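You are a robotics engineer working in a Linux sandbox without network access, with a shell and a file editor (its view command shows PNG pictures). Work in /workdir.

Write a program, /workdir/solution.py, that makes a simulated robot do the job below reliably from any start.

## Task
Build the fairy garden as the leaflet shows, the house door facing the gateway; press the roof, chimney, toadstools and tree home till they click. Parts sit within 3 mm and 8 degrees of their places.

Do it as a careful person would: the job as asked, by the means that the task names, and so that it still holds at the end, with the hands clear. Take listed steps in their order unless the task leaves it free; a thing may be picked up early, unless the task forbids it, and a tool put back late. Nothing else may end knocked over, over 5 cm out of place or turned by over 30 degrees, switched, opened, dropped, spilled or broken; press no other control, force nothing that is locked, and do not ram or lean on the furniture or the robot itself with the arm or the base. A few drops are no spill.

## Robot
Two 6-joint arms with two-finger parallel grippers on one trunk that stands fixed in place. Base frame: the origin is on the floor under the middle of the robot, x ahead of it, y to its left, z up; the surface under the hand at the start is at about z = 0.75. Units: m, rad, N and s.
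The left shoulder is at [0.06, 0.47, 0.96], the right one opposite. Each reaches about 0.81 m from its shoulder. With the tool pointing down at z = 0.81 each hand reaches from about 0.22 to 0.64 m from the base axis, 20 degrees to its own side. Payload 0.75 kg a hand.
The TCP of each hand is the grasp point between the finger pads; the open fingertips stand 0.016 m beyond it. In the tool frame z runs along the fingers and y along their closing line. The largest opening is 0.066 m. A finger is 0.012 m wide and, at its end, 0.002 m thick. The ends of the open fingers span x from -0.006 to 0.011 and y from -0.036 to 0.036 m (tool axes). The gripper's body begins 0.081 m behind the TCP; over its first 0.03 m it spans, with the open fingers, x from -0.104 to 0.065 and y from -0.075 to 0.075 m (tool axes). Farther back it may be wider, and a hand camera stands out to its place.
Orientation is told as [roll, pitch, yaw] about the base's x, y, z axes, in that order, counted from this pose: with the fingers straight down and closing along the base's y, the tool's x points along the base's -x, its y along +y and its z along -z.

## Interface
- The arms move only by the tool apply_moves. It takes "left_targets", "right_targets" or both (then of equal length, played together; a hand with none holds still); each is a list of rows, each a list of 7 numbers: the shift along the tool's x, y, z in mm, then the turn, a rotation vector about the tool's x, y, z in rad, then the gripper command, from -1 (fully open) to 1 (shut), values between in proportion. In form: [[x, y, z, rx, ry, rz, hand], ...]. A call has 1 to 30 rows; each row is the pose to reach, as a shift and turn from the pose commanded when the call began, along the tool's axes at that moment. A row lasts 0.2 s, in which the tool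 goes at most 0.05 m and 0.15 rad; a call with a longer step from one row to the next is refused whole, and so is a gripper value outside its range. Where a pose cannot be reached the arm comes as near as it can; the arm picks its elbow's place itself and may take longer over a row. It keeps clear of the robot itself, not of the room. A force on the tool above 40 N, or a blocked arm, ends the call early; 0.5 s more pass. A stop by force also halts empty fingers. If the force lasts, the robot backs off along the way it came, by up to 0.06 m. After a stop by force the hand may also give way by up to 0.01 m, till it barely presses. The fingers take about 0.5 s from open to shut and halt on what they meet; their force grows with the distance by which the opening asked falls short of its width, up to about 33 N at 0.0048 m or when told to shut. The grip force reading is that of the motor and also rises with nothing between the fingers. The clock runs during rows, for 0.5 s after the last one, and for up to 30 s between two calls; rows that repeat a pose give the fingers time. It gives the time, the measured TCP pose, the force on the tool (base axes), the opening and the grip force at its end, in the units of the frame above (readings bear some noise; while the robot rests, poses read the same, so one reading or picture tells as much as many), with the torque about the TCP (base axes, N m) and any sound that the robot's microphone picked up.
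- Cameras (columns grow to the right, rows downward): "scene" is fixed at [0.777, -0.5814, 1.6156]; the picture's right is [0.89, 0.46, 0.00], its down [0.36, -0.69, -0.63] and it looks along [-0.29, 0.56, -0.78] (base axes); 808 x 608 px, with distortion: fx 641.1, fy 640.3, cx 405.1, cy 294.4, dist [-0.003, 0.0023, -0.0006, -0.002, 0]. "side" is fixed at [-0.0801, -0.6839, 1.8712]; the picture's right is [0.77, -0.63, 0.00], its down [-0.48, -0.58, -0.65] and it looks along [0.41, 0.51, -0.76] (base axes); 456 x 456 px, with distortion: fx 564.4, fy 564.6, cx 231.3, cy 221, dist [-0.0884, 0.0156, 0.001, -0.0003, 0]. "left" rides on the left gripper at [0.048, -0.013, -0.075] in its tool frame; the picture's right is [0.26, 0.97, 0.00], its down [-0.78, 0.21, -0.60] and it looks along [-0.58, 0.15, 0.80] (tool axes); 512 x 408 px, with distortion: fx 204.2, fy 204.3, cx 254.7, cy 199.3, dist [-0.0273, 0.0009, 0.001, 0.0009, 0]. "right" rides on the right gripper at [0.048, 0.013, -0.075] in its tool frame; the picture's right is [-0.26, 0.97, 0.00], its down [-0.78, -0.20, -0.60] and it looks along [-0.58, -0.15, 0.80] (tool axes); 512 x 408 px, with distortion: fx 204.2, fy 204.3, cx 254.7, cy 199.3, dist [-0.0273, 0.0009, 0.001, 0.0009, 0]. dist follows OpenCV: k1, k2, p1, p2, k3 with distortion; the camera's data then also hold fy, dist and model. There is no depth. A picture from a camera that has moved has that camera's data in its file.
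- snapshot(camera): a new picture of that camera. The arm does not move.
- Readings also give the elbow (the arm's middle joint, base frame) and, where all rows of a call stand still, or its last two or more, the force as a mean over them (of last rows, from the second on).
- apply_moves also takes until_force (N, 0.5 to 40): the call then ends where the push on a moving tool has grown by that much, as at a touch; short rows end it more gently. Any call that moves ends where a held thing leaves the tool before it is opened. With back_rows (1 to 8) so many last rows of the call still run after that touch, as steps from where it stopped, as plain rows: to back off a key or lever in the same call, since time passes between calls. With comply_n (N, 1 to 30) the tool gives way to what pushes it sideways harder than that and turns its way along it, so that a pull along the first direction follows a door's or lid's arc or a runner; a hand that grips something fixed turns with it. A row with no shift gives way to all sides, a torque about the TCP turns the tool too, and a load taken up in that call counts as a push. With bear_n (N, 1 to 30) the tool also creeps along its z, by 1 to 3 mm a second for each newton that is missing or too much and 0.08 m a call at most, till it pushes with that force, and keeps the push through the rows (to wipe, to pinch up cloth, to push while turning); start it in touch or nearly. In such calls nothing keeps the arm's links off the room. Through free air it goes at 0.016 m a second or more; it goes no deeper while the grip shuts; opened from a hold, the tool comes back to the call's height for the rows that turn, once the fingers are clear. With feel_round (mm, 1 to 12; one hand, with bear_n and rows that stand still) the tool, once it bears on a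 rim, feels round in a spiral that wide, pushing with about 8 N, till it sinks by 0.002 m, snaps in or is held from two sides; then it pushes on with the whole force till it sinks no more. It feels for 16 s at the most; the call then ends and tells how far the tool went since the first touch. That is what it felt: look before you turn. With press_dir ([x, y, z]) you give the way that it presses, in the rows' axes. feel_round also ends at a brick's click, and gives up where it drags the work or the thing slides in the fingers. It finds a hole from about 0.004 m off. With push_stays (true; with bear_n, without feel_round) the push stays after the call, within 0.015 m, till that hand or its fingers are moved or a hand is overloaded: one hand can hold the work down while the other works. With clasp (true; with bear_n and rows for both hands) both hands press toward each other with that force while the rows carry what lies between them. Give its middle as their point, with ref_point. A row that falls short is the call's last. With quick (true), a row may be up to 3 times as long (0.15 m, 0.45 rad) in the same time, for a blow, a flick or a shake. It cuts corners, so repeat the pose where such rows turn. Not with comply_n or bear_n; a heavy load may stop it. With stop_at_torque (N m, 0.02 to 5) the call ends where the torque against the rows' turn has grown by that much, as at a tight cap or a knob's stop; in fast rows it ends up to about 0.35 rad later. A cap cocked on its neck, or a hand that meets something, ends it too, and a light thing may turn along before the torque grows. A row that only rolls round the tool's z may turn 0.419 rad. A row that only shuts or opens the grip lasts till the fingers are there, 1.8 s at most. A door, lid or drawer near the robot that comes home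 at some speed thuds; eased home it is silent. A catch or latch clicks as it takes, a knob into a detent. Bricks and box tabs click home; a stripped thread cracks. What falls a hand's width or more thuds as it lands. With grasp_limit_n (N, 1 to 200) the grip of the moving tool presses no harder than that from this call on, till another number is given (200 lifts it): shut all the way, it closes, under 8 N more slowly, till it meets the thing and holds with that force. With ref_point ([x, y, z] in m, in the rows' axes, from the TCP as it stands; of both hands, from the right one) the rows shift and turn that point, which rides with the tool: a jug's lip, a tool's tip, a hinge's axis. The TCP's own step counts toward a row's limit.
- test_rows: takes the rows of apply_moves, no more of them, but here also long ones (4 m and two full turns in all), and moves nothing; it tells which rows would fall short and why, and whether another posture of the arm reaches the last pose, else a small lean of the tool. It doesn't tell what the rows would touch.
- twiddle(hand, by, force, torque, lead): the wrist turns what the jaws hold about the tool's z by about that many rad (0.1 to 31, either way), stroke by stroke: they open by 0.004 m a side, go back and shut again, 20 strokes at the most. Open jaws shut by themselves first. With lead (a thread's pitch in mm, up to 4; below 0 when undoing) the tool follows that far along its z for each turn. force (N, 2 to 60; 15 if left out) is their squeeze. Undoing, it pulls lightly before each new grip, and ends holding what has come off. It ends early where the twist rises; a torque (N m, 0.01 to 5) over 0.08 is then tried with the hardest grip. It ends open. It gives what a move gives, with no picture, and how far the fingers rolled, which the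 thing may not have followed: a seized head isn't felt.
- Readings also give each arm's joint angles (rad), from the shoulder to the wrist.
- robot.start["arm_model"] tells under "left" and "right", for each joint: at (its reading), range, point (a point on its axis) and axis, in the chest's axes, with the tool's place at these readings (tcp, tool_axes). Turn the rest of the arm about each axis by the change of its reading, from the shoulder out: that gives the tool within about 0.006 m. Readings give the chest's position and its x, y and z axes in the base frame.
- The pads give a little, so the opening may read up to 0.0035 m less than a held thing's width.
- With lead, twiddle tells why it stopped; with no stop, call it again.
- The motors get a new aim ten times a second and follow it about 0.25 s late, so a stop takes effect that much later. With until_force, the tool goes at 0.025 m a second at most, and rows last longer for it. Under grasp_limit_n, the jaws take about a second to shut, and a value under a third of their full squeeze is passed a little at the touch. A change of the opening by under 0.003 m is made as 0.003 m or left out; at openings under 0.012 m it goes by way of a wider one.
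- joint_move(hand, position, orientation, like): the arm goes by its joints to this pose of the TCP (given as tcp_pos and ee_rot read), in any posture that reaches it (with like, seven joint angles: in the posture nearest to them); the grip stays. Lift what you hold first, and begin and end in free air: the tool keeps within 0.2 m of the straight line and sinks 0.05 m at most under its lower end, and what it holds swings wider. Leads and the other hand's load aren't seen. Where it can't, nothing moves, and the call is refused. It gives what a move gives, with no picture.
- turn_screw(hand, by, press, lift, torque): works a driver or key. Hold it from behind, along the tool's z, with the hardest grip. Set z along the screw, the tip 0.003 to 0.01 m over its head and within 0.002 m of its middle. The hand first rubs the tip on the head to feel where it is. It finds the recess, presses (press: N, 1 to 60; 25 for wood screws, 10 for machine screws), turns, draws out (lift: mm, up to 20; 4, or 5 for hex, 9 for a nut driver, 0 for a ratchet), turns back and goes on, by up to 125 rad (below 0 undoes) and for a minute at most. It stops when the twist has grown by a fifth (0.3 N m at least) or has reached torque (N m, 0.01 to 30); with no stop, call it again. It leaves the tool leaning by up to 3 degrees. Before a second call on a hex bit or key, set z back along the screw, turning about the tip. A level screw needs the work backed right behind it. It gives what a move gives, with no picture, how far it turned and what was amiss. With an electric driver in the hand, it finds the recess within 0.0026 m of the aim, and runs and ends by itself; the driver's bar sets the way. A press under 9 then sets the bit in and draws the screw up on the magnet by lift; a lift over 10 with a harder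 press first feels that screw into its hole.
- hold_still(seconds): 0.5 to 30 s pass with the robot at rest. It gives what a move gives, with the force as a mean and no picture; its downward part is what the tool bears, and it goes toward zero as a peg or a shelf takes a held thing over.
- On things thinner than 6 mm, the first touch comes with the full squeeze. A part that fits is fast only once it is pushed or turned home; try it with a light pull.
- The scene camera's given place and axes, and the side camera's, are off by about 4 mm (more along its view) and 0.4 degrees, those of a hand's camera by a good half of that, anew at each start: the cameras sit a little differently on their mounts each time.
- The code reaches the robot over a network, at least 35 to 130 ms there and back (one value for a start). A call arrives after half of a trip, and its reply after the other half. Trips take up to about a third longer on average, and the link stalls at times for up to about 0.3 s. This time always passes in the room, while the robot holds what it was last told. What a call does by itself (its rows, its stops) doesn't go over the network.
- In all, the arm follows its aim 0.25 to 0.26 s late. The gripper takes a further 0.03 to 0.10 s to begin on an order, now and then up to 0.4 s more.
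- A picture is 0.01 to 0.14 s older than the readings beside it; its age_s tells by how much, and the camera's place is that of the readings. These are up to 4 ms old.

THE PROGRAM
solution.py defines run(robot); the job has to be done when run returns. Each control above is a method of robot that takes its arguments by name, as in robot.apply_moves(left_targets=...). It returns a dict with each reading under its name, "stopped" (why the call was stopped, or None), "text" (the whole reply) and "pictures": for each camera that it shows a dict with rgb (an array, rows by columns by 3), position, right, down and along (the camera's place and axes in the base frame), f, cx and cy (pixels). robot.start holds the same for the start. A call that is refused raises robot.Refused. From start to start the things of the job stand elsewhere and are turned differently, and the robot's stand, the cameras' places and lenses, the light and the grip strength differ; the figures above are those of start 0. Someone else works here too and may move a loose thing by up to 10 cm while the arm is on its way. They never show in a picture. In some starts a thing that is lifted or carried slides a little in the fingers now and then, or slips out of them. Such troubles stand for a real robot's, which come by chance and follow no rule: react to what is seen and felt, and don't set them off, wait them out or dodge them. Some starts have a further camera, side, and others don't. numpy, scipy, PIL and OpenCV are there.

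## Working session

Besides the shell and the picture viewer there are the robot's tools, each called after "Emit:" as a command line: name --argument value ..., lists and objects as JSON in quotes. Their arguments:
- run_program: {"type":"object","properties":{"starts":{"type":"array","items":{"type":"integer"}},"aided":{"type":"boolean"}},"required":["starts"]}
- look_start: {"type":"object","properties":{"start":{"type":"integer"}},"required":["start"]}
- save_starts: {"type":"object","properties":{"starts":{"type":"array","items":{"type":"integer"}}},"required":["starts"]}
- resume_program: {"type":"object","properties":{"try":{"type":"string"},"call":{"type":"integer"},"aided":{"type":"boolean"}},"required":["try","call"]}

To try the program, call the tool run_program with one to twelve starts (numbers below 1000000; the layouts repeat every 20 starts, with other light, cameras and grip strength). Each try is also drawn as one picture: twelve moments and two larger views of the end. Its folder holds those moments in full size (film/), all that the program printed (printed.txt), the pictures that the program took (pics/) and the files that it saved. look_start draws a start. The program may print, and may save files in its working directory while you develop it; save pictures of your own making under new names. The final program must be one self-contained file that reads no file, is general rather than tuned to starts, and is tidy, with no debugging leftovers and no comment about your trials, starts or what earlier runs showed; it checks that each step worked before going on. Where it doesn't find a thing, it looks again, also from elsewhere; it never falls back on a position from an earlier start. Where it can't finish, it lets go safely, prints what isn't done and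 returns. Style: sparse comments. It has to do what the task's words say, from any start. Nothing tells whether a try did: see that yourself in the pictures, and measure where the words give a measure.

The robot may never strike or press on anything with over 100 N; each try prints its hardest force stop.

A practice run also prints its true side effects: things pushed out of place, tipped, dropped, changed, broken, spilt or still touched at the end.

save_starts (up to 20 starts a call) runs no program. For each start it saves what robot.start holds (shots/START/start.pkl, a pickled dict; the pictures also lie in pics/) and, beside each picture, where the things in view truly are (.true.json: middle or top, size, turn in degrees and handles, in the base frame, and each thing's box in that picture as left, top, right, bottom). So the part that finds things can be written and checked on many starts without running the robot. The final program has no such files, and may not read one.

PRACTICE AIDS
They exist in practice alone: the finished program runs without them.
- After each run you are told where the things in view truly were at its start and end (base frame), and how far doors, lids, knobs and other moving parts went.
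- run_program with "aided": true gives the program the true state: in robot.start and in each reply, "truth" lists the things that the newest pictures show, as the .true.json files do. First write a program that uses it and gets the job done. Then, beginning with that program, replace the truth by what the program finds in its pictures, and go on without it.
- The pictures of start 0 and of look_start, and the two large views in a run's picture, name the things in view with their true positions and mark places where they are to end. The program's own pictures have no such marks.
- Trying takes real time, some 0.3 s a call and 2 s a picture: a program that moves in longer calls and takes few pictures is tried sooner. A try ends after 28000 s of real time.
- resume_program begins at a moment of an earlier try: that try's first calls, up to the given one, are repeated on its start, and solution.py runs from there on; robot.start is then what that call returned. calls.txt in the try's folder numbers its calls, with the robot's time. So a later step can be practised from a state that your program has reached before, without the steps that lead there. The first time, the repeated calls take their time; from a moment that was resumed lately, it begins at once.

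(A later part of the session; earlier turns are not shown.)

```bash
cd /workdir && ls && wc -l src/*.py dev/*.py && cat src/a_base.py src/b_shape.py
```

```text
dev
lib0.py
pics
runs
shots
solution.py
src
start0
v
  137 src/a_base.py
  105 src/b_shape.py
  151 src/c_view.py
  169 src/d_kit.py
  165 src/e_arm.py
  114 src/f_room.py
   26 src/g_find.py
  101 src/h_job.py
   56 src/i_build.py
   22 dev/an.py
   30 dev/cal0.py
   21 dev/cal1.py
   23 dev/cal2.py
   25 dev/cal3.py
   27 dev/cam.py
   29 dev/dyn0.py
   36 dev/dyn1.py
   33 dev/ex.py
   36 dev/ex2.py
   33 dev/exp1.py
   18 dev/exp2.py
   12 dev/hull.py
   47 dev/kin.py
   21 dev/parts0.py
   50 dev/parts1.py
   55 dev/rec.py
   35 dev/refine.py
   47 dev/sau0.py
   24 dev/sau1.py
   26 dev/src.py
   16 dev/stiff.py
    5 dev/t.py
 1695 total
"""Builds the fairy garden: finds the parts, pulls the saucer within reach and fits them in the leaflet's order."""
from functools import cached_property
from itertools import product

import cv2
import numpy as np
from scipy.optimize import least_squares
from scipy.spatial import ConvexHull, cKDTree
from scipy.spatial.transform import Rotation

MM = 0.001
TABLE = 0.75
HANDS = ("left", "right")
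X, Y, Z = np.eye(3)


# ---------------------------------------------------------------- poses

def frame(rot=None, pos=(0, 0, 0)):
    rot, pos = np.eye(3) if rot is None else rot, np.asarray(pos, float)
    out = np.zeros(np.broadcast_shapes(rot.shape[:-2], pos.shape[:-1]) + (4, 4))
    out[..., :3, :3], out[..., :3, 3], out[..., 3, 3] = rot, pos, 1
    return out


def about(axis, angle):
    cross = np.cross(np.eye(3), axis)
    angle = np.asarray(angle, float)[..., None, None]
    return np.eye(3) + np.sin(angle) * cross + (1 - np.cos(angle)) * (cross @ cross)


def turn(vector):
    return Rotation.from_rotvec(vector).as_matrix()


def rotvec(rot):
    return Rotation.from_matrix(rot).as_rotvec()


def inverse(pose):
    rot = np.swapaxes(pose[..., :3, :3], -1, -2)
    return frame(rot, -(rot @ pose[..., :3, 3:])[..., 0])


def place(pose, points):
    return points @ np.swapaxes(pose[..., :3, :3], -1, -2) + pose[..., None, :3, 3]


def shifted(pose, by):
    return frame(pose[..., :3, :3], pose[..., :3, 3] + by)


def twisted(pose, twist):
    return frame(turn(twist[3:]) @ pose[:3, :3], pose[:3, 3] + twist[:3])


def gap(pose, other):
    return np.r_[other[:3, 3] - pose[:3, 3], rotvec(other[:3, :3] @ pose[:3, :3].T)]


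def norm(vectors):
    return np.linalg.norm(vectors, axis=-1)


def unit(vectors):
    return vectors / np.maximum(norm(vectors), 1e-12)[..., None]


def heading(vector):
    return np.arctan2(vector[..., 1], vector[..., 0])


def wrap(angle):
    return (angle + np.pi) % (2 * np.pi) - np.pi


def spread(shift, turning, pivot=(0, 0, 0), axes=np.eye(3)):
    """Columns: the twists of one standard deviation along and about the axes, turning about the pivot."""
    shifts, turns = axes * shift, axes * turning
    basis = np.block([[shifts, np.cross(pivot, turns.T).T], [np.zeros((3, 3)), turns]])
    return basis[:, np.any(basis != 0, axis=0)]


# ---------------------------------------------------------------- kinematics

UPPER, FORE, PALM, BEND = 0.30585, 0.3, 0.19974, 0.19595
SHOULDER = {"left": np.array([0.06, 0.47, 0.96]), "right": np.array([0.06, -0.47, 0.96])}
DOWN = np.diag([-1.0, 1, -1])
FLANGE = about(Y, np.pi / 2)


def links(hand, q):
    """Points on the six joint axes, those axes, and the tool's pose."""
    waist = about(Z, q[..., 0])
    elbow = SHOULDER[hand] + (waist @ about(Y, q[..., 1] + BEND))[..., 2] * UPPER
    fore = waist @ about(Y, q[..., 1] + q[..., 2] - np.pi / 2)
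    wrist = elbow + fore[..., 0] * FORE
    rolled = fore @ about(X, q[..., 3])
    tool = rolled @ about(Y, q[..., 4]) @ about(X, q[..., 5]) @ FLANGE
    points = np.stack([SHOULDER[hand] + 0 * elbow] * 2 + [elbow] + [wrist] * 3, -2)
    axes = np.stack([waist[..., 2], waist[..., 1], waist[..., 1], fore[..., 0], rolled[..., 1], tool[..., 2]], -2)
    return points, axes, frame(tool, wrist + tool[..., 2] * PALM)


def forward(hand, q):
    return links(hand, q)[2]


def jacobian(hand, q):
    points, axes, tool = links(hand, q)
    return np.hstack([np.cross(axes, tool[:3, 3] - points), axes]).T


def solve(hand, pose):
    """Joint angles with the elbow up and the wrist unflipped; NaN out of reach."""
    wrist = pose[..., :3, 3] - pose[..., :3, 2] * PALM - SHOULDER[hand]
    reach, waist = norm(wrist), heading(wrist)
    slope = np.arccos(wrist[..., 2] / reach)
    with np.errstate(invalid="ignore"):
        upper = slope - np.arccos((UPPER ** 2 + reach ** 2 - FORE ** 2) / (2 * UPPER * reach))
        fore = slope + np.arccos((FORE ** 2 + reach ** 2 - UPPER ** 2) / (2 * FORE * reach))
    rest = about(Y, np.pi / 2 - fore) @ about(Z, -waist) @ pose[..., :3, :3] @ FLANGE.T
    return np.stack([waist, upper - BEND, fore - upper + BEND, np.arctan2(rest[..., 1, 0], -rest[..., 2, 0]),
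                     np.arccos(np.clip(rest[..., 0, 0], -1, 1)), np.arctan2(rest[..., 0, 1], rest[..., 0, 2])], -1)


def pointing(position, azimuth, tilt=0.0, roll=0.0):
    return frame(about(Z, azimuth) @ about(Y, -np.asarray(tilt)) @ DOWN @ about(Z, roll), position)


def weight_load(hand, q):
    """Gravity's torque on each joint, in units of its effect on the hand alone."""
    points, axes, tool = links(hand, q)
    palm = 0.9 * tool[..., :3, 2] - 0.15 * tool[..., :3, 0]
    fore = palm + 3.5 * axes[..., 3, :]
    whole = fore + 5.5 * unit(points[..., 2, :] - points[..., 1, :])
    return np.sum(np.cross(np.stack([palm, whole, fore, palm, palm, palm], -2), -Z) * axes, -1)


# ---------------------------------------------------------------- shapes (given in mm)

ANY, DARK, GREEN = range(3)


def polygon(radius, sides=20, centre=(0, 0), phase=0.0):
    angles = phase + np.arange(sides) * 2 * np.pi / sides
    return centre + radius * np.c_[np.cos(angles), np.sin(angles)]


def level(outline, z):
    return np.c_[outline, np.full(len(outline), z)]


def lathe(*rings, sides=20, centre=(0, 0), phase=0.0):
    return np.vstack([level(polygon(radius, sides, centre, phase), z) for radius, z in rings])


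def box(xs, ys, zs):
    return np.array(list(product(xs, ys, zs)), float)


def marks(outline, z, kind, outward=0.0, upward=1.0):
    """Edges round a level outline that show from where the normal (outward, upward) faces."""
    start = level(outline, z) * MM
    end = np.roll(start, -1, 0)
    out = unit(np.cross(end - start, Z))
    normal = outward * out + upward * Z
    return np.column_stack([start, end, normal, normal, out, np.ones(len(out)), np.full(len(out), kind)])


def painted(points, normals):
    """Edges round a dark patch; its points run anticlockwise as seen from outside."""
    start = points * MM
    end = np.roll(start, -1, 0)
    return np.column_stack([start, end, normals, normals, unit(np.cross(end - start, normals)),
                            np.ones(len(end)), np.full(len(end), DARK)])


def slab(lower, upper, step):
    """Points over the faces of a block between two level rectangles (xs, ys, z)."""
    corners = np.array([box(xs, ys, [z]) for xs, ys, z in (lower, upper)]).reshape(2, 2, 2, 3)
    counts = [int(np.abs(np.diff(corners, axis=k)).max() / step) + 2 for k in range(3)]
    shares = np.array([s for s in product(*(np.linspace(0, 1, n) for n in counts)) if 0 in s or 1 in s])
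    return np.einsum("ni,nj,nk,ijkl->nl", *(np.c_[1 - s, s] for s in shares.T), corners)


class Shape:
    """A union of convex pieces, with further marks on it."""

    def __init__(self, pieces, extra=(), plain=True):
        planes, edges = [], list(extra)
        for piece in pieces:
            hull = ConvexHull(piece * MM)
            normals = hull.equations[:, :3]
            face, corner = np.nonzero(hull.neighbors > np.arange(len(normals))[:, None])
            first, second = normals[face], normals[hull.neighbors[face, corner]]
            bend = np.sum(first * second, 1)
            ends = [hull.points[hull.simplices[face, (corner + k) % 3]] for k in (1, 2)]
            if plain:
                edges.append(np.column_stack([*ends, first, second, unit(first + second), bend < 0.75,
                                              np.full(len(bend), ANY)])[bend < 0.99999])
            planes.append(np.unique(hull.equations.round(6), axis=0))
        self.pieces = [piece * MM for piece in pieces]
        self.corners = np.vstack(self.pieces)
        self.middle = (self.corners.min(0) + self.corners.max(0)) / 2
        self.radius = norm(self.corners - self.middle).max()
        self.planes = np.vstack(planes)
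        self.starts = np.cumsum([0] + [len(p) for p in planes[:-1]])
        self.edges = np.vstack(edges)

    def depth(self, points):
        """How far each point lies inside."""
        return -np.maximum.reduceat(points @ self.planes[:, :3].T + self.planes[:, 3], self.starts, -1).min(-1)

    def crossed(self, origins, rays, near=0.0, far=1.0, margin=0.0):
        """Whether each origin + t * ray, near < t < far, passes through the shape."""
        height = (origins @ self.planes[:, :3].T + self.planes[:, 3] - margin).astype(np.float32)
        rate = (rays @ self.planes[:, :3].T).astype(np.float32)
        meet = -height / np.where(rate == 0, np.float32(1e-9), rate)
        enter = np.maximum.reduceat(np.where(rate < 0, meet, np.float32(near)), self.starts, 1)
        leave = np.minimum.reduceat(np.where(rate < 0, np.float32(far), meet), self.starts, 1)
        return np.any(np.maximum(enter, near) < np.minimum(leave, far), 1)

    def outline(self, eye, step, most):
        """Points on the edges that show from the eye: place, direction, outward side, kind, and if on the silhouette."""
        start, end, first, second, out = (self.edges[:, k:k + 3] for k in range(0, 15, 3))
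        sight = eye - start
        front = np.c_[np.sum(sight * first, 1), np.sum(sight * second, 1)] > 0
        rim = front[:, 0] != front[:, 1]
        shown = rim | front[:, 0] & (self.edges[:, 15] > 0)
        density = np.where(self.edges[:, 16] == GREEN, 0.2, 1)
        length = np.cumsum(shown * density * norm(np.cross(end - start, sight)) / np.sum(sight ** 2, 1))
        count = int(np.clip(length[-1] / step, 12, most))
        along = (np.arange(count) + 0.5) * length[-1] / count
        k = np.searchsorted(length, along)
        share = (length[k] - along) / np.maximum(np.diff(length, prepend=0)[k], 1e-12)
        points = end[k] + (start[k] - end[k]) * share[:, None]
        lifted = points + out[k] * 0.0002
        painted = np.all(first[k] == second[k], 1)
        seen = painted | ~self.crossed(lifted, eye - lifted)
        outer = rim[k] & ~self.crossed(lifted, lifted - eye)
        return [a[seen] for a in (points, unit(end - start)[k], out[k], self.edges[k, 16].astype(int), outer)]
```

```bash
cd /workdir && cat src/c_view.py src/d_kit.py
```

```text
# ---------------------------------------------------------------- pictures

def camera_pose(picture):
    left, _, right = np.linalg.svd(np.column_stack([picture["right"], picture["down"], picture["along"]]))
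    return frame(left @ right, picture["position"])


def screened(eye, points, screens):
    """Which points one of the placed shapes hides from the eye."""
    hidden, sight = np.zeros(len(points), bool), unit(points - eye)
    for shape, pose in screens:
        near = norm(np.cross(place(pose, shape.middle)[0] - eye, sight)) < shape.radius + 0.002
        if near.any():
            local = place(inverse(pose), np.vstack([points[near], eye]))
            hidden[near] |= shape.crossed(local[:-1], local[-1] - local[:-1], near=0.02, far=0.9, margin=0.0008)
    return hidden


class View:
    """A picture, the pose of its camera and the things that may hide others in it."""

    def __init__(self, picture, pose, screens=()):
        self.image = picture["rgb"].astype(np.float32)
        self.focal = np.array([picture["f"], picture.get("fy", picture["f"])])
        self.centre = np.array([picture["cx"], picture["cy"]])
        self.dist = np.array(picture.get("dist", np.zeros(5)), float)
        self.pose, self.screens = pose, list(screens)

    def project(self, points):
        local = (points - self.pose[:3, 3]) @ self.pose[:3, :3]
        depth = np.maximum(local[..., 2], 1e-4)
        x, y = np.clip(local[..., 0] / depth, -2, 2), np.clip(local[..., 1] / depth, -2, 2)
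        k1, k2, p1, p2, k3 = self.dist
        r = np.minimum(x * x + y * y, 3)
        gain = 1 + r * (k1 + r * (k2 + r * k3))
        return self.centre + self.focal * np.stack([x * gain + 2 * p1 * x * y + p2 * (r + 2 * x * x),
                                                    y * gain + 2 * p2 * x * y + p1 * (r + 2 * y * y)], -1)

    def inside(self, pixels, border=3):
        return np.all((pixels > border) & (pixels < np.array(self.image.shape[1::-1]) - 1 - border), -1)

    def outline(self, shape, pose, others=(), most=260):
        """Pixels on the shape's visible edges, their normals, their motion under a twist, kinds and silhouette flags."""
        points, along, out, kind, outer = shape.outline(place(inverse(pose), self.pose[:3, 3])[0], 2 / self.focal[0], most)
        points = place(pose, points)
        pixels = self.project(points)
        slopes = (self.project(points[:, None] + np.eye(3) * 1e-5) - pixels[:, None]) / 1e-5
        normals = unit(np.einsum("ni,nij->nj", along @ pose[:3, :3].T, slopes))[:, ::-1] * (1, -1)
        normals *= np.where(np.einsum("ni,nij,nj->n", out @ pose[:3, :3].T, slopes, normals) < 0, -1, 1)[:, None]
        slopes = slopes.transpose(0, 2, 1)
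        flow = np.concatenate([slopes, np.cross((points - pose[:3, 3])[:, None], slopes)], 2)
        keep = self.inside(pixels)
        keep[keep] = ~screened(self.pose[:3, 3], points[keep], [*self.screens, *others])
        return [a[keep] for a in (pixels, normals, flow, kind, outer)]

    def sample(self, pixels, image=None):
        pixels = pixels.astype(np.float32)
        return cv2.remap(self.image if image is None else image, pixels[..., 0], pixels[..., 1], cv2.INTER_CUBIC,
                         borderMode=cv2.BORDER_REPLICATE)

    @cached_property
    def ridges(self):
        """Edge strength times the cosine and sine of twice the edge's direction, blurred a little."""
        smooth = cv2.GaussianBlur(self.image, (0, 0), 0.8)
        light = cv2.blur(smooth, (5, 5)).mean(2) + 12
        gx, gy = (cv2.Sobel(smooth, -1, *order, scale=0.25) for order in ((1, 0), (0, 1)))
        pair = np.dstack([(gx * gx - gy * gy).sum(2), 2 * (gx * gy).sum(2)])
        return cv2.GaussianBlur(pair / (norm(pair) + (0.2 * light) ** 2)[..., None], (0, 0), 1.0)

    def read(self, image, pixels):
        column, row = (np.clip(pixels[..., k] + 0.5, 0, image.shape[1 - k] - 1).astype(int) for k in range(2))
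        return image[row, column]

    def match(self, pixels, normals):
        """How well edges with these normals show at the pixels."""
        double = np.c_[normals[:, 0] ** 2 - normals[:, 1] ** 2, 2 * normals[:, 0] * normals[:, 1]]
        return np.sum(self.read(self.ridges, pixels) * double, (-1, -2)) / max(len(normals), 20)

    def ground(self, pixels, z):
        """The points at this height that the pixels show."""
        matrix = np.array([[self.focal[0], 0, self.centre[0]], [0, self.focal[1], self.centre[1]], [0, 0, 1]])
        flat = cv2.undistortPoints(np.reshape(pixels, (-1, 1, 2)).astype(float), matrix, self.dist)[:, 0]
        rays = np.c_[flat, np.ones(len(flat))] @ self.pose[:3, :3].T
        return self.pose[:3, 3] + rays * (z - self.pose[2, 3]) / np.minimum(rays[:, 2:], -1e-3)

    def edges(self, pixels, normals, kind, reach):
        """Offsets and strengths of the edges that each normal crosses."""
        steps = np.arange(-reach - 1.5, reach + 1.6, 0.5)
        lines = pixels[:, None] + normals[:, None] * steps[:, None]
        side = normals[:, None, ::-1] * (1, -1)
        colour = sum(self.sample(lines + side * k) for k in (-0.8, 0, 0.8)) / 3
        change = colour[:, 4:] + colour[:, 3:-1] - colour[:, 1:-3] - colour[:, :-4]
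        wide = cv2.blur(colour, (9, 1))[:, 2:-2] + 12
        size = np.where((kind == DARK)[:, None], change.mean(2),
                        np.where((kind == GREEN)[:, None], change[..., 0] - change[..., 1],
                                 norm(change - 0.5 * wide * (change.sum(2) / wide.sum(2))[..., None])))
        before, middle, after = size[:, :-2], size[:, 1:-1], size[:, 2:]
        peak = (middle > before) & (middle >= after) & (middle > 0)
        offsets = steps[3:-3] + peak * 0.25 * (after - before) / np.maximum(2 * middle - before - after, 1e-6)
        return offsets, peak * middle / wide.mean(2)[:, 1:-1]


class Fit:
    def __init__(self, pose, score, count, info, surprise):
        self.pose, self.score, self.count, self.info, self.surprise = pose, score, count, info, surprise


def track(shape, start, basis, views, others=(), reach=3.0, guess=None):
    """Fits the shape's edges to the views; the pose stays start + basis @ x, with a unit normal prior on x.

    Blur swells or shrinks a silhouette, so each view adds one such unknown to x."""
    x = np.r_[np.zeros(basis.shape[1]) if guess is None else guess, np.zeros(len(views))]
    basis = np.c_[basis, np.zeros((6, len(views)))]
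    for widths in ((reach, reach * 0.7, reach * 0.5), (1.3, 1.0, 0.8), (0.7, 0.7)):
        pose, found = twisted(start, basis @ x), []
        for view, own in zip(views, np.eye(len(x))[-len(views):]):
            pixels, normals, flow, kind, outer = view.outline(shape, pose, others)
            if len(pixels) > 3:
                weight, swell = np.where(outer | (kind != ANY), 1, 0.6), np.outer(0.3 * outer, own)
                found.append([np.einsum("nj,njk->nk", normals, flow), swell, weight, weight * min(1, 5 / len(pixels) ** 0.6),
                              *view.edges(pixels + normals * (swell @ x)[:, None], normals, kind, np.ceil(2 * widths[0]))])
        if not found:
            return Fit(start, 0.0, 0, np.zeros((6, 6)), 0.0)
        motion, swell, worth, weight, offsets, strength = map(np.concatenate, zip(*found))
        slope, base, rows = motion @ basis + swell, x.copy(), np.arange(len(motion))
        for width in widths:
            miss = offsets - (slope @ (x - base))[:, None]
            pull = strength ** 2 / (strength + 0.1) * np.exp(-0.5 * (miss / width) ** 2)
            best = pull.argmax(1)
            belief = pull[rows, best] / (pull[rows, best] + 0.08)
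            trust = weight * belief / max(0.25, 0.25 * width ** 2)
            x += np.linalg.solve(slope.T * trust @ slope + np.eye(len(x)), slope.T @ (trust * miss[rows, best]) - x)
    return Fit(twisted(start, basis @ x), belief @ worth / worth.sum(), len(rows), motion.T * trust @ motion, norm(x))


def seek(shape, start, basis, views, others=(), tries=700):
    """Tracks from a start that may be far off, after a random search that narrows down on the best matches."""
    random = np.random.default_rng(0)
    size = basis.shape[1]
    centre, leaders = np.zeros(size), np.zeros((1, size))
    for width in (1.2, 0.4, 0.15, 0.06):
        trials = leaders[random.integers(len(leaders), size=tries)] + width * random.normal(size=(tries, size))
        score = -0.004 * np.sum(trials ** 2, 1)
        for view in views:
            pixels, normals, flow, _, _ = view.outline(shape, twisted(start, basis @ centre), others, 110)
            score += view.match(pixels + np.moveaxis(flow @ basis @ (trials - centre).T, 2, 0), normals) / len(views)
        leaders = trials[np.argsort(-score)[:12]]
        centre = leaders[0]
    return track(shape, start, basis, views, others, guess=centre)


# ---------------------------------------------------------------- the gripper (mm, tool axes)

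TIP, PAD, OPEN = 15 * MM, 2.5 * MM, 66 * MM
# sections of a finger, with y counted from its pad
FINGER_CUTS = [((-3, 8.5), (0.3, 2), 15), ((-9.5, 13), (1.8, 14.5), -10), ((-21, 26), (3.6, 26), -48), ((-22, 26), (4, 29), -72)]
BODY_BOXES = [((-30, 28), (-75, 75), (-102, -72)), ((28, 63), (-24, 24), (-100, -72)), ((-116, -60), (-25, 25), (-137, -93)),
              ((-60, -30), (-20, 20), (-135, -108)), ((-32, 32), (-32, 32), (-215, -100))]
FINGER = Shape([np.vstack([box(xs, ys, [z]) for xs, ys, z in FINGER_CUTS])], plain=False, extra=[np.zeros((0, 17))])
BODY = Shape([box(*sides) for sides in BODY_BOXES])


def gripper_points():
    """Points over the gripper, the body's with some slack, and which way each moves as the fingers open."""
    finger = np.vstack([slab(*FINGER_CUTS[k:k + 2], step) for k, step in enumerate((7, 14, 22))])
    roomy = [np.add(sides, (-3, 3)) for sides in BODY_BOXES]
    body = np.vstack([slab((xs, ys, zs[0]), (xs, ys, zs[1]), 22) for xs, ys, zs in roomy])
    sides = np.repeat([0.5, -0.5, 0], [len(finger), len(finger), len(body)])
    return np.vstack([finger, finger * (1, -1, 1), body]) * MM, np.outer(sides, Y)


SKIN, SKIN_SIDE = gripper_points()


def skin(opening):
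    return SKIN + SKIN_SIDE * np.asarray(opening)[..., None, None]


# ---------------------------------------------------------------- the kit (mm; the saucer's frame is on the table)

LAWN, CHAMFER = 30, 1.5
PEG_HOLES = {"tall stalk": (42, 70), "short stalk": (82, 32), "tree": (-86, 12)}
SOCKETS = {"house": polygon(32.6, 32, (-25, 58)), "round stone": polygon(12.6, 20, (-25, 2)),
           "square stone": polygon(16.45, 4, (-22, -34), np.pi / 4), "flower pot": polygon(11.75, 20, (45, -27)),
           "three-sided stone": polygon(17.7, 3, (0, -66), np.pi / 2)}
FENCE_PLACES = [frame(about(Z, a + np.pi / 2), about(Z, a) @ X * 101 * MM) for a in np.radians([-48, -13, -138])]
GATE_PLACE = frame(pos=(2 * MM, -97 * MM, 0))


def hole_marks(centre, radius, top):
    return np.vstack([marks(polygon(radius, 12, centre), top - CHAMFER, DARK, -1, 1),
                      marks(polygon(radius + CHAMFER, 12, centre), top, DARK, 1, -1)])


def saucer_shape():
    posts = [place(pose, np.outer((-half, half), X * MM))[:, :2] / MM
             for pose, half in [*product(FENCE_PLACES, [18]), (GATE_PLACE, 25)]]
    return Shape([lathe((104, 0), (126, 24), (126, LAWN - 2))], plain=False, extra=[
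        *(hole_marks(centre, 3.8, LAWN) for centre in PEG_HOLES.values()),
        *(hole_marks(centre, 2.85, LAWN) for centre in np.vstack(posts)),
        *(marks(outline, LAWN - CHAMFER, DARK, -1, -0.3) for outline in SOCKETS.values()),
        marks(polygon(120, 96), LAWN, GREEN, -1, 0), marks(polygon(119.6, 96), 34.4, GREEN, 1, 0)])


def house_wall(degrees, z):
    """Points on the house's wall, counted round from the door, and the wall's normals."""
    out = about(Z, np.radians(degrees)) @ -Y
    return out * np.interp(z, (14.7, 52), (27.8, 19.8))[:, None] + np.outer(z, Z), out + 0.2 * Z


def house_shape():
    door = np.array([(-19, 15), (19, 15), (19, 37), (16, 40), (8, 41), (-8, 41), (-16, 40), (-19, 37)])
    windows = [polygon(1, 10) * (13.5, 5.5) + (side * 62.5, 34) for side in (-1, 1)]
    return Shape([lathe((32, 0), (32, 11.5), (31, 14.6), sides=32), lathe((27.8, 14.6), (19.8, 52), (18.8, 54), sides=32)],
                 [marks(polygon(3.55, 14), 54, DARK), painted(*house_wall(*door.T))[1:],
                  *(painted(*house_wall(*window.T)) for window in windows)])


def peg(radius, length, centre=(0, 0)):
    return lathe((radius - 0.9, 0), (radius, 1.3), (radius, length), sides=12, centre=centre)


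def stalk_shape(top):
    return Shape([peg(3.4, 8.5), lathe((7.4, 8.5), (7.4, top)), lathe((2.4, top), (2.4, top + 4.5), (1.6, top + 5.7), sides=12)])


def fence_shape():
    pickets = [np.vstack([box((x - 3.9, x + 3.9), (-2.25, 2.25), (7.5, 32.5)), box([x], (-2.25, 2.25), [36.3])])
               for x in (-20.4, -6.8, 6.8, 20.4)]
    return Shape([*pickets, *(box((-24.8, 24.8), (-2.9, 2.9), zs) for zs in ((7.5, 12), (25.5, 27.5))),
                  peg(2.4, 7.5, (-18, 0)), peg(2.4, 7.5, (18, 0))])


def gateway_shape():
    return Shape([box((-33.7, 33.7), (-3.9, 3.9), (58.8, 72)), peg(2.4, 8.3, (-25, 0)), peg(2.4, 8.3, (25, 0)),
                  *(box((x - 3.9, x + 3.9), (-3.5, 3.5), (8.3, 58.8)) for x in (-25, 25))])


def pinch(height, width, bites, yaw=0.0, side=0.0, tilts=range(-125, 126, 5)):
    """Grasps that close level across an upright part: tool pose, width, bite."""
    centre = frame(about(Z, np.radians(yaw)), np.array([0, side, height]) * MM)
    return [(centre @ pointing(np.zeros(3), 0, np.radians(tilt)) @ frame(pos=(-PAD, 0, bite * MM - TIP)), width * MM, bite)
            for tilt, bite in product(tilts, bites)]


def lengthwise(length, bite):
    return [(frame(about(X, side * np.pi / 2), Z * length * MM / 2) @ tool, width, bite - 20)
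            for side in (-1, 1) for tool, width, _ in pinch(0, length, [bite], tilts=[0])]


class Kind:
    """A sort of part. Its grasps repeat turns times round its axis; if even, those turns leave it the same."""

    def __init__(self, shape, grasps, rests, turns=24, even=True):
        self.shape, self.rests, self.even = shape, rests, even
        self.turns = frame(about(Z, np.arange(turns) * 2 * np.pi / turns))
        self.round, self.offered = even and turns > 4, grasps

    @cached_property
    def grasps(self):
        """Tool poses (turn, variant), widths, and costs; none that would press another spot of the part."""
        def fits(tool, width, _):
            points = place(tool, skin(width + 4 * MM))
            return np.all(self.shape.depth(points[norm(points - self.shape.middle) < self.shape.radius]) < 0)

        tools, widths, bites = map(np.array, zip(*(grasp for grasp in self.offered if fits(*grasp))))
        return self.turns[:, None] @ tools, widths, 0.08 * (bites.max() - bites)


def stone(outline, grasps, turns):
    return Kind(Shape([np.vstack([level(outline, 0), level(outline, 16), level(outline * 0.92, 17)])]), grasps, [0, 90], turns)


SAUCER = saucer_shape()
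ROUND_STONE = stone(polygon(12, 24), pinch(13, 24, (2, 4)), 24)
SQUARE_STONE = stone(polygon(15.5, 4, phase=np.pi / 4), pinch(13, 22, (2, 4)), 4)
THREE_STONE = stone(polygon(16.4, 3, phase=np.pi / 2), pinch(13, 24.6, (2, 4), 0, 4.1) + pinch(13, 24.6, (2, 4), 180, 4.1), 3)
HOUSE = Kind(house_shape(), pinch(40, 46, (6,)), [0], 36, even=False)
ROOF = Kind(Shape([peg(3.4, 7), lathe((28.7, 7), (29, 15.6), (8, 36.7), sides=28)], [marks(polygon(3, 12), 36.7, DARK)]),
            pinch(11.5, 58, (4, 6)), [0, 21])
CHIMNEY = Kind(Shape([peg(2.4, 7.8), lathe((5.9, 7.8), (5.9, 21.7)), lathe((7.4, 21.7), (7.4, 26.7))]),
               pinch(24, 14.8, (3, 5)) + lengthwise(26.7, 4), [84, 180])
TALL_STALK, SHORT_STALK = (
    Kind(stalk_shape(top), pinch(top - 8, 14.8, (3, 5)) + pinch(top * 0.6, 14.8, (3, 5)) + lengthwise(top + 5.7, 4.5), [90])
    for top in (48.8, 30.8))
RED_CAP = Kind(Shape([lathe((19.8, 0), (20, 7), (17, 13.2), (10.7, 17.6), (3, 20), sides=24)]), pinch(4, 40, (2, 3)), [0, 180])
ORANGE_CAP = Kind(Shape([lathe((14.8, 0), (14.8, 6.8), (12.3, 11), (8.1, 14.8), (2.3, 16.2))]), pinch(4, 29.6, (2, 3)), [0, 180])
POT = Kind(Shape([lathe((9.2, 0), (14.5, 20.8)), lathe((16, 20.8), (15.6, 27.2))]), pinch(24, 32, (5, 8)), [0, 104])
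TREE = Kind(Shape([peg(3.4, 8.5), lathe((6.4, 8.5), (5.7, 57)),
                   lathe(*((18.8 * np.sin(a), 73.2 - 18.2 * np.cos(a)) for a in np.linspace(0.3, np.pi - 0.3, 7)), sides=14)]),
            [grasp for height in (24, 32, 40) for grasp in pinch(height, 12, (4, 6))], [80])
FENCE = Kind(fence_shape(), pinch(27, 5.6, (5, 8)), [0], 2)
GATEWAY = Kind(gateway_shape(), pinch(65, 7.8, (5, 8)), [0], 2, even=False)


def seat(x, y, z, yaw=0.0):
    return frame(about(Z, yaw), np.array([x, y, z]) * MM)


def socket(name, yaw=0.0):
    return seat(*SOCKETS[name].mean(0), LAWN - 9, yaw)


# the leaflet's steps: name, kind, what it sits on, its place there, how deep it goes in (mm), whether it clicks
STEPS = [("round stone", ROUND_STONE, "saucer", socket("round stone"), 9, False),
         ("square stone", SQUARE_STONE, "saucer", socket("square stone"), 9, False),
         ("three-sided stone", THREE_STONE, "saucer", socket("three-sided stone"), 9, False),
         ("house", HOUSE, "saucer", socket("house", np.radians(4)), 9, False),
         ("roof", ROOF, "house", seat(0, 0, 47), 7, True),
         ("chimney", CHIMNEY, "roof", seat(0, 0, 29), 7.8, True),
         ("tall stalk", TALL_STALK, "saucer", seat(*PEG_HOLES["tall stalk"], LAWN - 8.5), 8.5, True),
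         ("short stalk", SHORT_STALK, "saucer", seat(*PEG_HOLES["short stalk"], LAWN - 8.5), 8.5, True),
         ("red cap", RED_CAP, "tall stalk", seat(0, 0, 48.8), 5.7, True),
         ("orange cap", ORANGE_CAP, "short stalk", seat(0, 0, 30.8), 5.7, True),
         ("flower pot", POT, "saucer", socket("flower pot"), 9, False),
         ("tree", TREE, "saucer", seat(*PEG_HOLES["tree"], LAWN - 8.5), 8.5, True),
         *((f"fence {k + 1}", FENCE, "saucer", spot @ seat(0, 0, LAWN - 7.5), 7.5, False) for k, spot in enumerate(FENCE_PLACES)),
         ("gateway", GATEWAY, "saucer", GATE_PLACE @ seat(0, 0, LAWN - 8.3), 8.3, False)]
```

```bash
cd /workdir && cat src/e_arm.py src/f_room.py
```

```text
# ---------------------------------------------------------------- arms

SAG = np.array([0, 2.7, 3.3, 12, 3, 0]) / 1000
PLAY = np.array([4.5, 11.5, 8, 3, 3, 3]) / 1000
# one standard deviation of the joints' zero, their give under gravity, and the camera's mounting
FLAWS = np.r_[0.03, 0.01, 0.01, 0.05, 0.03, 0.05, 1e-5, 0.001, 0.001, 0.004, 0.004, 0.003, [0.002] * 3, [0.004] * 3]


class Mishap(Exception):
    """A step didn't go as planned."""


class Arm:
    """One arm: keeps track of the commanded pose, and makes up for the joints' zero, sag and friction."""

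    def __init__(self, robot, hand):
        self.robot, self.hand = robot, hand
        self.flaws, self.bias, self.way, self.grip = np.zeros(len(FLAWS)), np.zeros(6), np.zeros(6), -1.0
        self.note(robot.start)
        self.command = forward(hand, self.q)
        self.mount = inverse(self.command) @ camera_pose(robot.start["pictures"][hand])

    def note(self, reply):
        hand, self.reply = self.hand, reply
        q = np.delete(reply[hand + "_joint angles"], 2) * ((-1, 1, 1, -1, 1, -1) if hand == "left" else 1)
        rot = Rotation.from_euler("xyz", reply[hand + "_ee_rot"]).as_matrix()
        weight = np.array([3.5] * 3 + [0.6] * 3)
        slope = jacobian(hand, q) * weight[:, None]
        off = gap(forward(hand, q), frame(rot @ DOWN, reply[hand + "_tcp_pos"])) * weight
        self.q = q + np.linalg.solve(slope.T @ slope + np.eye(6), slope.T @ off)
        self.width, self.force = reply[hand + "_width"], np.array(reply[hand + "_wrist_force"])

    def error(self, q, flaws=None):
        flaws, bias = (self.flaws, self.bias) if flaws is None else (flaws, 0)
        return bias + flaws[:6] + flaws[6:12] * weight_load(self.hand, q)

    def camera(self, q, flaws=None):
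        mount = twisted(self.mount, (self.flaws if flaws is None else flaws)[12:])
        return forward(self.hand, q + self.error(q, flaws)) @ mount

    def correct(self, change):
        """Takes note that, about here, the tool truly is at change @ pose."""
        slope = jacobian(self.hand, self.joints)
        self.bias = self.bias + np.linalg.solve(slope, gap(self.pose, change @ self.pose))

    @property
    def joints(self):
        return self.q + self.error(self.q)

    @property
    def pose(self):
        return forward(self.hand, self.joints)

    def send(self, poses, **options):
        steps = inverse(self.command) @ np.asarray(poses)
        rows = np.column_stack([steps[:, :3, 3] / MM, rotvec(steps[:, :3, :3]), np.full(len(steps), self.grip)])
        reply = self.robot.apply_moves(**{self.hand + "_targets": rows.tolist()}, **options)
        self.note(reply)
        self.command = forward(self.hand, self.q) if reply["stopped"] else poses[-1]
        if reply["stopped"] and not options:
            raise Mishap(reply["stopped"])
        return reply

    def order(self, q):
        return forward(self.hand, q - SAG * weight_load(self.hand, q) + PLAY * self.way)

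    def follow(self, path, learn=0.6, ease=(0.5, 0.8, 0.94, 1)):
        """Moves through these true joint angles; in free air, learn tells how far the result corrects the command."""
        goals = np.vstack([self.q, path - self.error(path - self.error(path))])
        goals = np.vstack([goals[:-1], goals[-2] + np.outer(ease, goals[-1] - goals[-2])])
        poses = []
        for before, goal in zip(goals, goals[1:]):
            self.way = np.clip(self.way + (goal - before) / 0.0005, -1, 1)
            poses.append(self.order(goal))
        for k in range(0, len(poses), 30):
            self.send(poses[k:k + 30])
        self.command = twisted(self.command, learn * gap(self.command, self.order(self.q)))

    def between(self, start, end, speed=1.0):
        """Joint angles at an even pace from start to end."""
        ends = forward(self.hand, start + np.linspace(0, 1, 9)[:, None] * (end - start))
        steps = np.array([gap(a, b) for a, b in zip(ends, ends[1:])])
        count = int(8 * max(norm(steps[:, :3]).max() / 0.036, norm(steps[:, 3:]).max() / 0.115) / speed) + 1
        return start + np.arange(1, count + 1)[:, None] / count * (end - start)

    def line(self, start, end, step=0.025):
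        change = gap(start, end)
        count = int(max(norm(change[:3]) / step, norm(change[3:]) / 0.1)) + 1
        return solve(self.hand, np.array([twisted(start, change * (k + 1) / count) for k in range(count)]))

    def go(self, pose, step=0.025, **options):
        self.follow(self.line(self.pose, pose, step), **options)

    def swing(self, pose):
        self.follow(self.between(self.joints, solve(self.hand, pose)))

    def nudge(self, held, goal, **options):
        """A short, exact move of a frame that rides with the tool; joints are turned back only where that is needed."""
        now = self.pose @ held
        slope = jacobian(self.hand, self.joints)
        slope[:3] += np.cross(slope[3:].T, now[:3, 3] - self.pose[:3, 3]).T
        weight = np.array([1, 1, 0.4, 0.03, 0.03, 0.03]) / (0.3 * MM)
        slope, wanted = slope * weight[:, None], gap(now, goal) * weight
        best = (np.inf, None)
        for free in product((0, 1), repeat=6):
            part = slope * free
            change = np.linalg.solve(part.T @ part + np.eye(6) / 0.05 ** 2, part.T @ wanted)
            doubt = 0.2 * PLAY * (change * self.way < 0)
            best = min(best, (norm(part @ change - wanted) ** 2 + np.sum((slope * doubt) ** 2), change), key=lambda b: b[0])
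        self.follow(self.joints + best[1][None], **{"ease": (0.6, 0.9, 1), **options})

    def open(self, width):
        """Sets the opening that the next moves carry."""
        self.grip = float(np.clip(1 - 2 * width / OPEN, -1, 1))

    def fingers(self, width):
        self.open(width)
        self.send([self.command])

    def screens(self):
        pose = self.pose
        return [(FINGER, pose @ frame(np.diag([1.0, side, 1]), side * self.width / 2 * Y)) for side in (1, -1)] + [(BODY, pose)]


def camera_spread(view, pose, shift, turning):
    """A thing's apparent motion when the camera is that far off."""
    return spread(shift, turning, view.pose[:3, 3] - pose[:3, 3])


def calibrate(arms, sightings, saucers):
    """Fits both arms' flaws and the saucer's poses to sightings (hand, readings, epoch, camera in saucer frame, weight)."""
    count = len(FLAWS)

    def unpack(x):
        moves = x[2 * count:].reshape(-1, 3) * (0.01, 0.01, 0.05)
        return x[:2 * count].reshape(2, count) * FLAWS, np.array(
            [twisted(pose, np.r_[dx, dy, 0, 0, 0, yaw]) for pose, (dx, dy, yaw) in zip(saucers, moves)])

    groups = [[np.array(column) for column in zip(*(s[1:] for s in sightings if s[0] == hand))] for hand in HANDS]

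    def misfit(x):
        flaws, poses = unpack(x)
        out = [x]
        for hand, flaw, group in zip(HANDS, flaws, groups):
            if group:
                q, epoch, seen, weight = group
                off = seen @ inverse(arms[hand].camera(q, flaw)) @ poses[epoch]
                out.append(np.einsum("nij,nj->ni", weight, np.c_[off[:, :3, 3], rotvec(off[:, :3, :3])]).ravel())
        return np.concatenate(out)

    start = np.concatenate([arms[hand].flaws / FLAWS for hand in HANDS] + [np.zeros(3 * len(saucers))])
    result = least_squares(misfit, start, loss="soft_l1", f_scale=3, max_nfev=8, diff_step=None)
    flaws, poses = unpack(result.x)
    for hand, flaw in zip(HANDS, flaws):
        arms[hand].flaws = flaw
    return list(poses), result.fun[len(start):]


def sighting_weight(view, fit):
    """Turns the saucer's misfit, in its own frame, into standard deviations."""
    slack = camera_spread(view, fit.pose, 0.0002, 0.001)
    info = fit.info + np.diag([1e2] * 3 + [1.0] * 3)
    return np.linalg.cholesky(np.linalg.inv(np.linalg.inv(info) + slack @ slack.T)).T @ np.kron(np.eye(2), fit.pose[:3, :3])


# ---------------------------------------------------------------- planning

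ORIGIN, CELLS, MARGINS = np.array([0.0, -0.85]), (1000, 1600), np.array([1, 4, 9])
FURNITURE = [box((0, 0.21), (-0.85, 0.75), [TABLE + 0.03]), box((0, 1), (0.6, 0.75), [2]), box((0.88, 1), (-0.85, 0.75), [2])]
# joint, sign, where it begins to be awkward, where it gives out
JOINT_LIMITS = np.array([(1, 1, 1.0, 1.17), (2, -1, -1.0, -0.52), (2, 1, 2.4, 2.75), (3, 1, 1.2, 2.4), (3, -1, 1.2, 2.4),
                         (4, -1, -0.75, -0.3), (4, 1, 1.95, 2.14), (5, 1, 1.7, 2.9), (5, -1, 1.7, 2.9)])
BLOCKED, BACK = 20.0, 0.04
PARKED = {hand: solve(hand, pointing([0.3, side * 0.36, 0.98], -side * 0.4, 0.1)) for hand, side in zip(HANDS, (1, -1))}


def strain(q):
    """How awkward a posture is; infinite where it can't be had."""
    joint, sign, soft, hard = JOINT_LIMITS.T
    share = np.nan_to_num((q[..., joint.astype(int)] * sign - soft) / (hard - soft), nan=2)
    return np.sum(np.where(share < 1, np.maximum(share, 0) ** 2, np.inf), -1)


def bulk(hand, q, opening, load=np.zeros((0, 3)), every=1):
    """Points over the forearm, the gripper and its load."""
    points, _, tool = links(hand, q)
    spine = points[..., 2:3, :] + np.linspace(0, 1, 8)[:, None] * (points[..., 3:4, :] - points[..., 2:3, :])
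    return np.concatenate([place(tool, np.vstack([skin(opening)[::every], load])),
                           *(spine + 0.033 * way for way in (X, -X, Y, -Y, -Z))], -2)


class Room:
    """Height maps in mm of convex solids, widened by each of the margins."""

    def __init__(self, solids):
        maps = [np.zeros(CELLS, np.uint8) for _ in MARGINS]
        for solid in sorted([*solids, *FURNITURE], key=lambda points: points[:, 2].max()):
            hull = cv2.convexHull(np.round((solid[:, :2] - ORIGIN) / MM).astype(np.int32)[:, ::-1].copy())
            top = int(np.clip(round((solid[:, 2].max() - TABLE) / MM), 0, 255))
            for heights, margin in zip(maps, MARGINS):
                cv2.fillConvexPoly(heights, hull, top)
                cv2.polylines(heights, [hull], True, top, int(2 * margin))
        self.maps = cv2.merge(maps)

    def sunk(self, points):
        """How many mm the points lie under the surface, for each margin."""
        row, column = (np.clip((points[..., k] - ORIGIN[k]) / MM + 0.5, 0, CELLS[k] - 1).astype(int) for k in range(2))
        return self.maps[row, column] - ((points[..., 2:] - TABLE) / MM).astype(np.float32)

    def crowding(self, tools, openings):
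        care = np.clip(-SKIN[:, 2:] / 0.04, 0, 1) * MARGINS
        tight, near, far = (self.sunk(place(tools, skin(openings))) + care.astype(np.float32)).max(-2).T
        return np.where(tight > 1, BLOCKED + tight, 0) + np.clip(near / 4, 0, 1) + 0.4 * np.clip(far / 4, 0, 1)


def opening_for(width):
    return np.minimum(width + 13 * MM, OPEN)


def backed(tools, by):
    return tools @ frame(pos=-by * Z)


def grasp_costs(hand, kind, pose, room):
    """For each grasp of a part at this pose, the cost of coming along the fingers and leaving upward, or the reverse."""
    grasps, widths, shallow = kind.grasps
    tools, costs = pose @ grasps, np.full(grasps.shape[:2], np.inf)
    turns, variants = np.nonzero((np.abs(tools[..., 2, 1]) < 0.12) & (tools[..., 2, 2] < -0.4))
    tools = tools[turns, variants]
    cost = np.max([strain(solve(hand, spot)) for spot in (tools, backed(tools, BACK), shifted(tools, 0.025 * Z))], 0)
    cost += 0.8 * np.arccos(np.clip(-tools[:, 2, 2], -1, 1)) ** 2 + shallow[variants] / 2
    able = np.flatnonzero(cost < np.inf)
    for chunk in np.array_split(able, len(able) // 200 + 1) if len(able) else ():
        cost[chunk] += room.crowding(tools[chunk], opening_for(widths[variants[chunk]]))
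    costs[turns, variants] = cost
    return costs


class Move:
    """The best way for a hand to take a part from one pose to another, given the grasps' costs at both."""

    def __init__(self, hand, kind, taking, leaving, goal):
        turns = np.broadcast_to(leaving.argmin(0) if kind.even else np.arange(len(taking))[:, None], taking.shape)
        total = taking + np.take_along_axis(leaving, turns, 0)
        best = np.unravel_index(total.argmin(), total.shape)
        self.hand, self.cost, self.grasp, self.width = hand, total[best], kind.grasps[0][best], kind.grasps[1][best[1]]
        self.goal = goal @ kind.turns[turns[best] - best[0]]


def raised(hand, q, by):
    """The tool that much higher, leaning outward as far as the reach demands."""
    _, axes, tool = links(hand, q)
    options = solve(hand, frame(about(axes[1], -np.arange(0, 0.7, 0.07)) @ tool[:3, :3], tool[:3, 3] + by * Z))
    able = options[strain(options) < max(1.5, strain(q) + 0.1)]
    return able[0] if len(able) else q - by / 0.5 * np.eye(6)[1]


def route(arm, goal, room, neighbour, load):
    """Joint angles that lead up, across and down to the goal, as low as keeps clear of the room and the other arm."""
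    hand, best = arm.hand, (np.inf, None)
    ends = np.array([arm.joints, goal])
    lowest = bulk(hand, ends, arm.width, load)[..., 2].min(-1) - TABLE
    for detour, height in product(([], [PARKED[hand]]), (0, 0.05, 0.075, 0.1, 0.13, 0.17, 0.22)):
        up, down = (raised(hand, q, height - low) if height > low + 0.005 else q for q, low in zip(ends, lowest))
        stops, legs, risk = [ends[0], up, *detour, down, goal], [], 0.0
        for k, (start, end) in enumerate(zip(stops, stops[1:])):
            if norm(end - start) > 1e-6:
                legs.append(arm.between(start, end))
                points = bulk(hand, np.linspace(start, end, 2 * len(legs[-1]) + 1)[1:], arm.width, load, 2)
                sunk = room.sunk(points).max(1)
                risk += np.clip(sunk[:, 2] + 15 if 0 < k < len(stops) - 2 else sunk[:, 0], 0, 20).sum()
                risk += np.sum(0.03 - np.minimum(neighbour.query(points[:, ::3], distance_upper_bound=0.03)[0].min(1), 0.03)) / MM
        path = np.vstack(legs or [goal])
        best = min(best, (risk + 0.3 * len(path), path), key=lambda option: option[0])
        if risk == 0:
            break
    return best[1]
```

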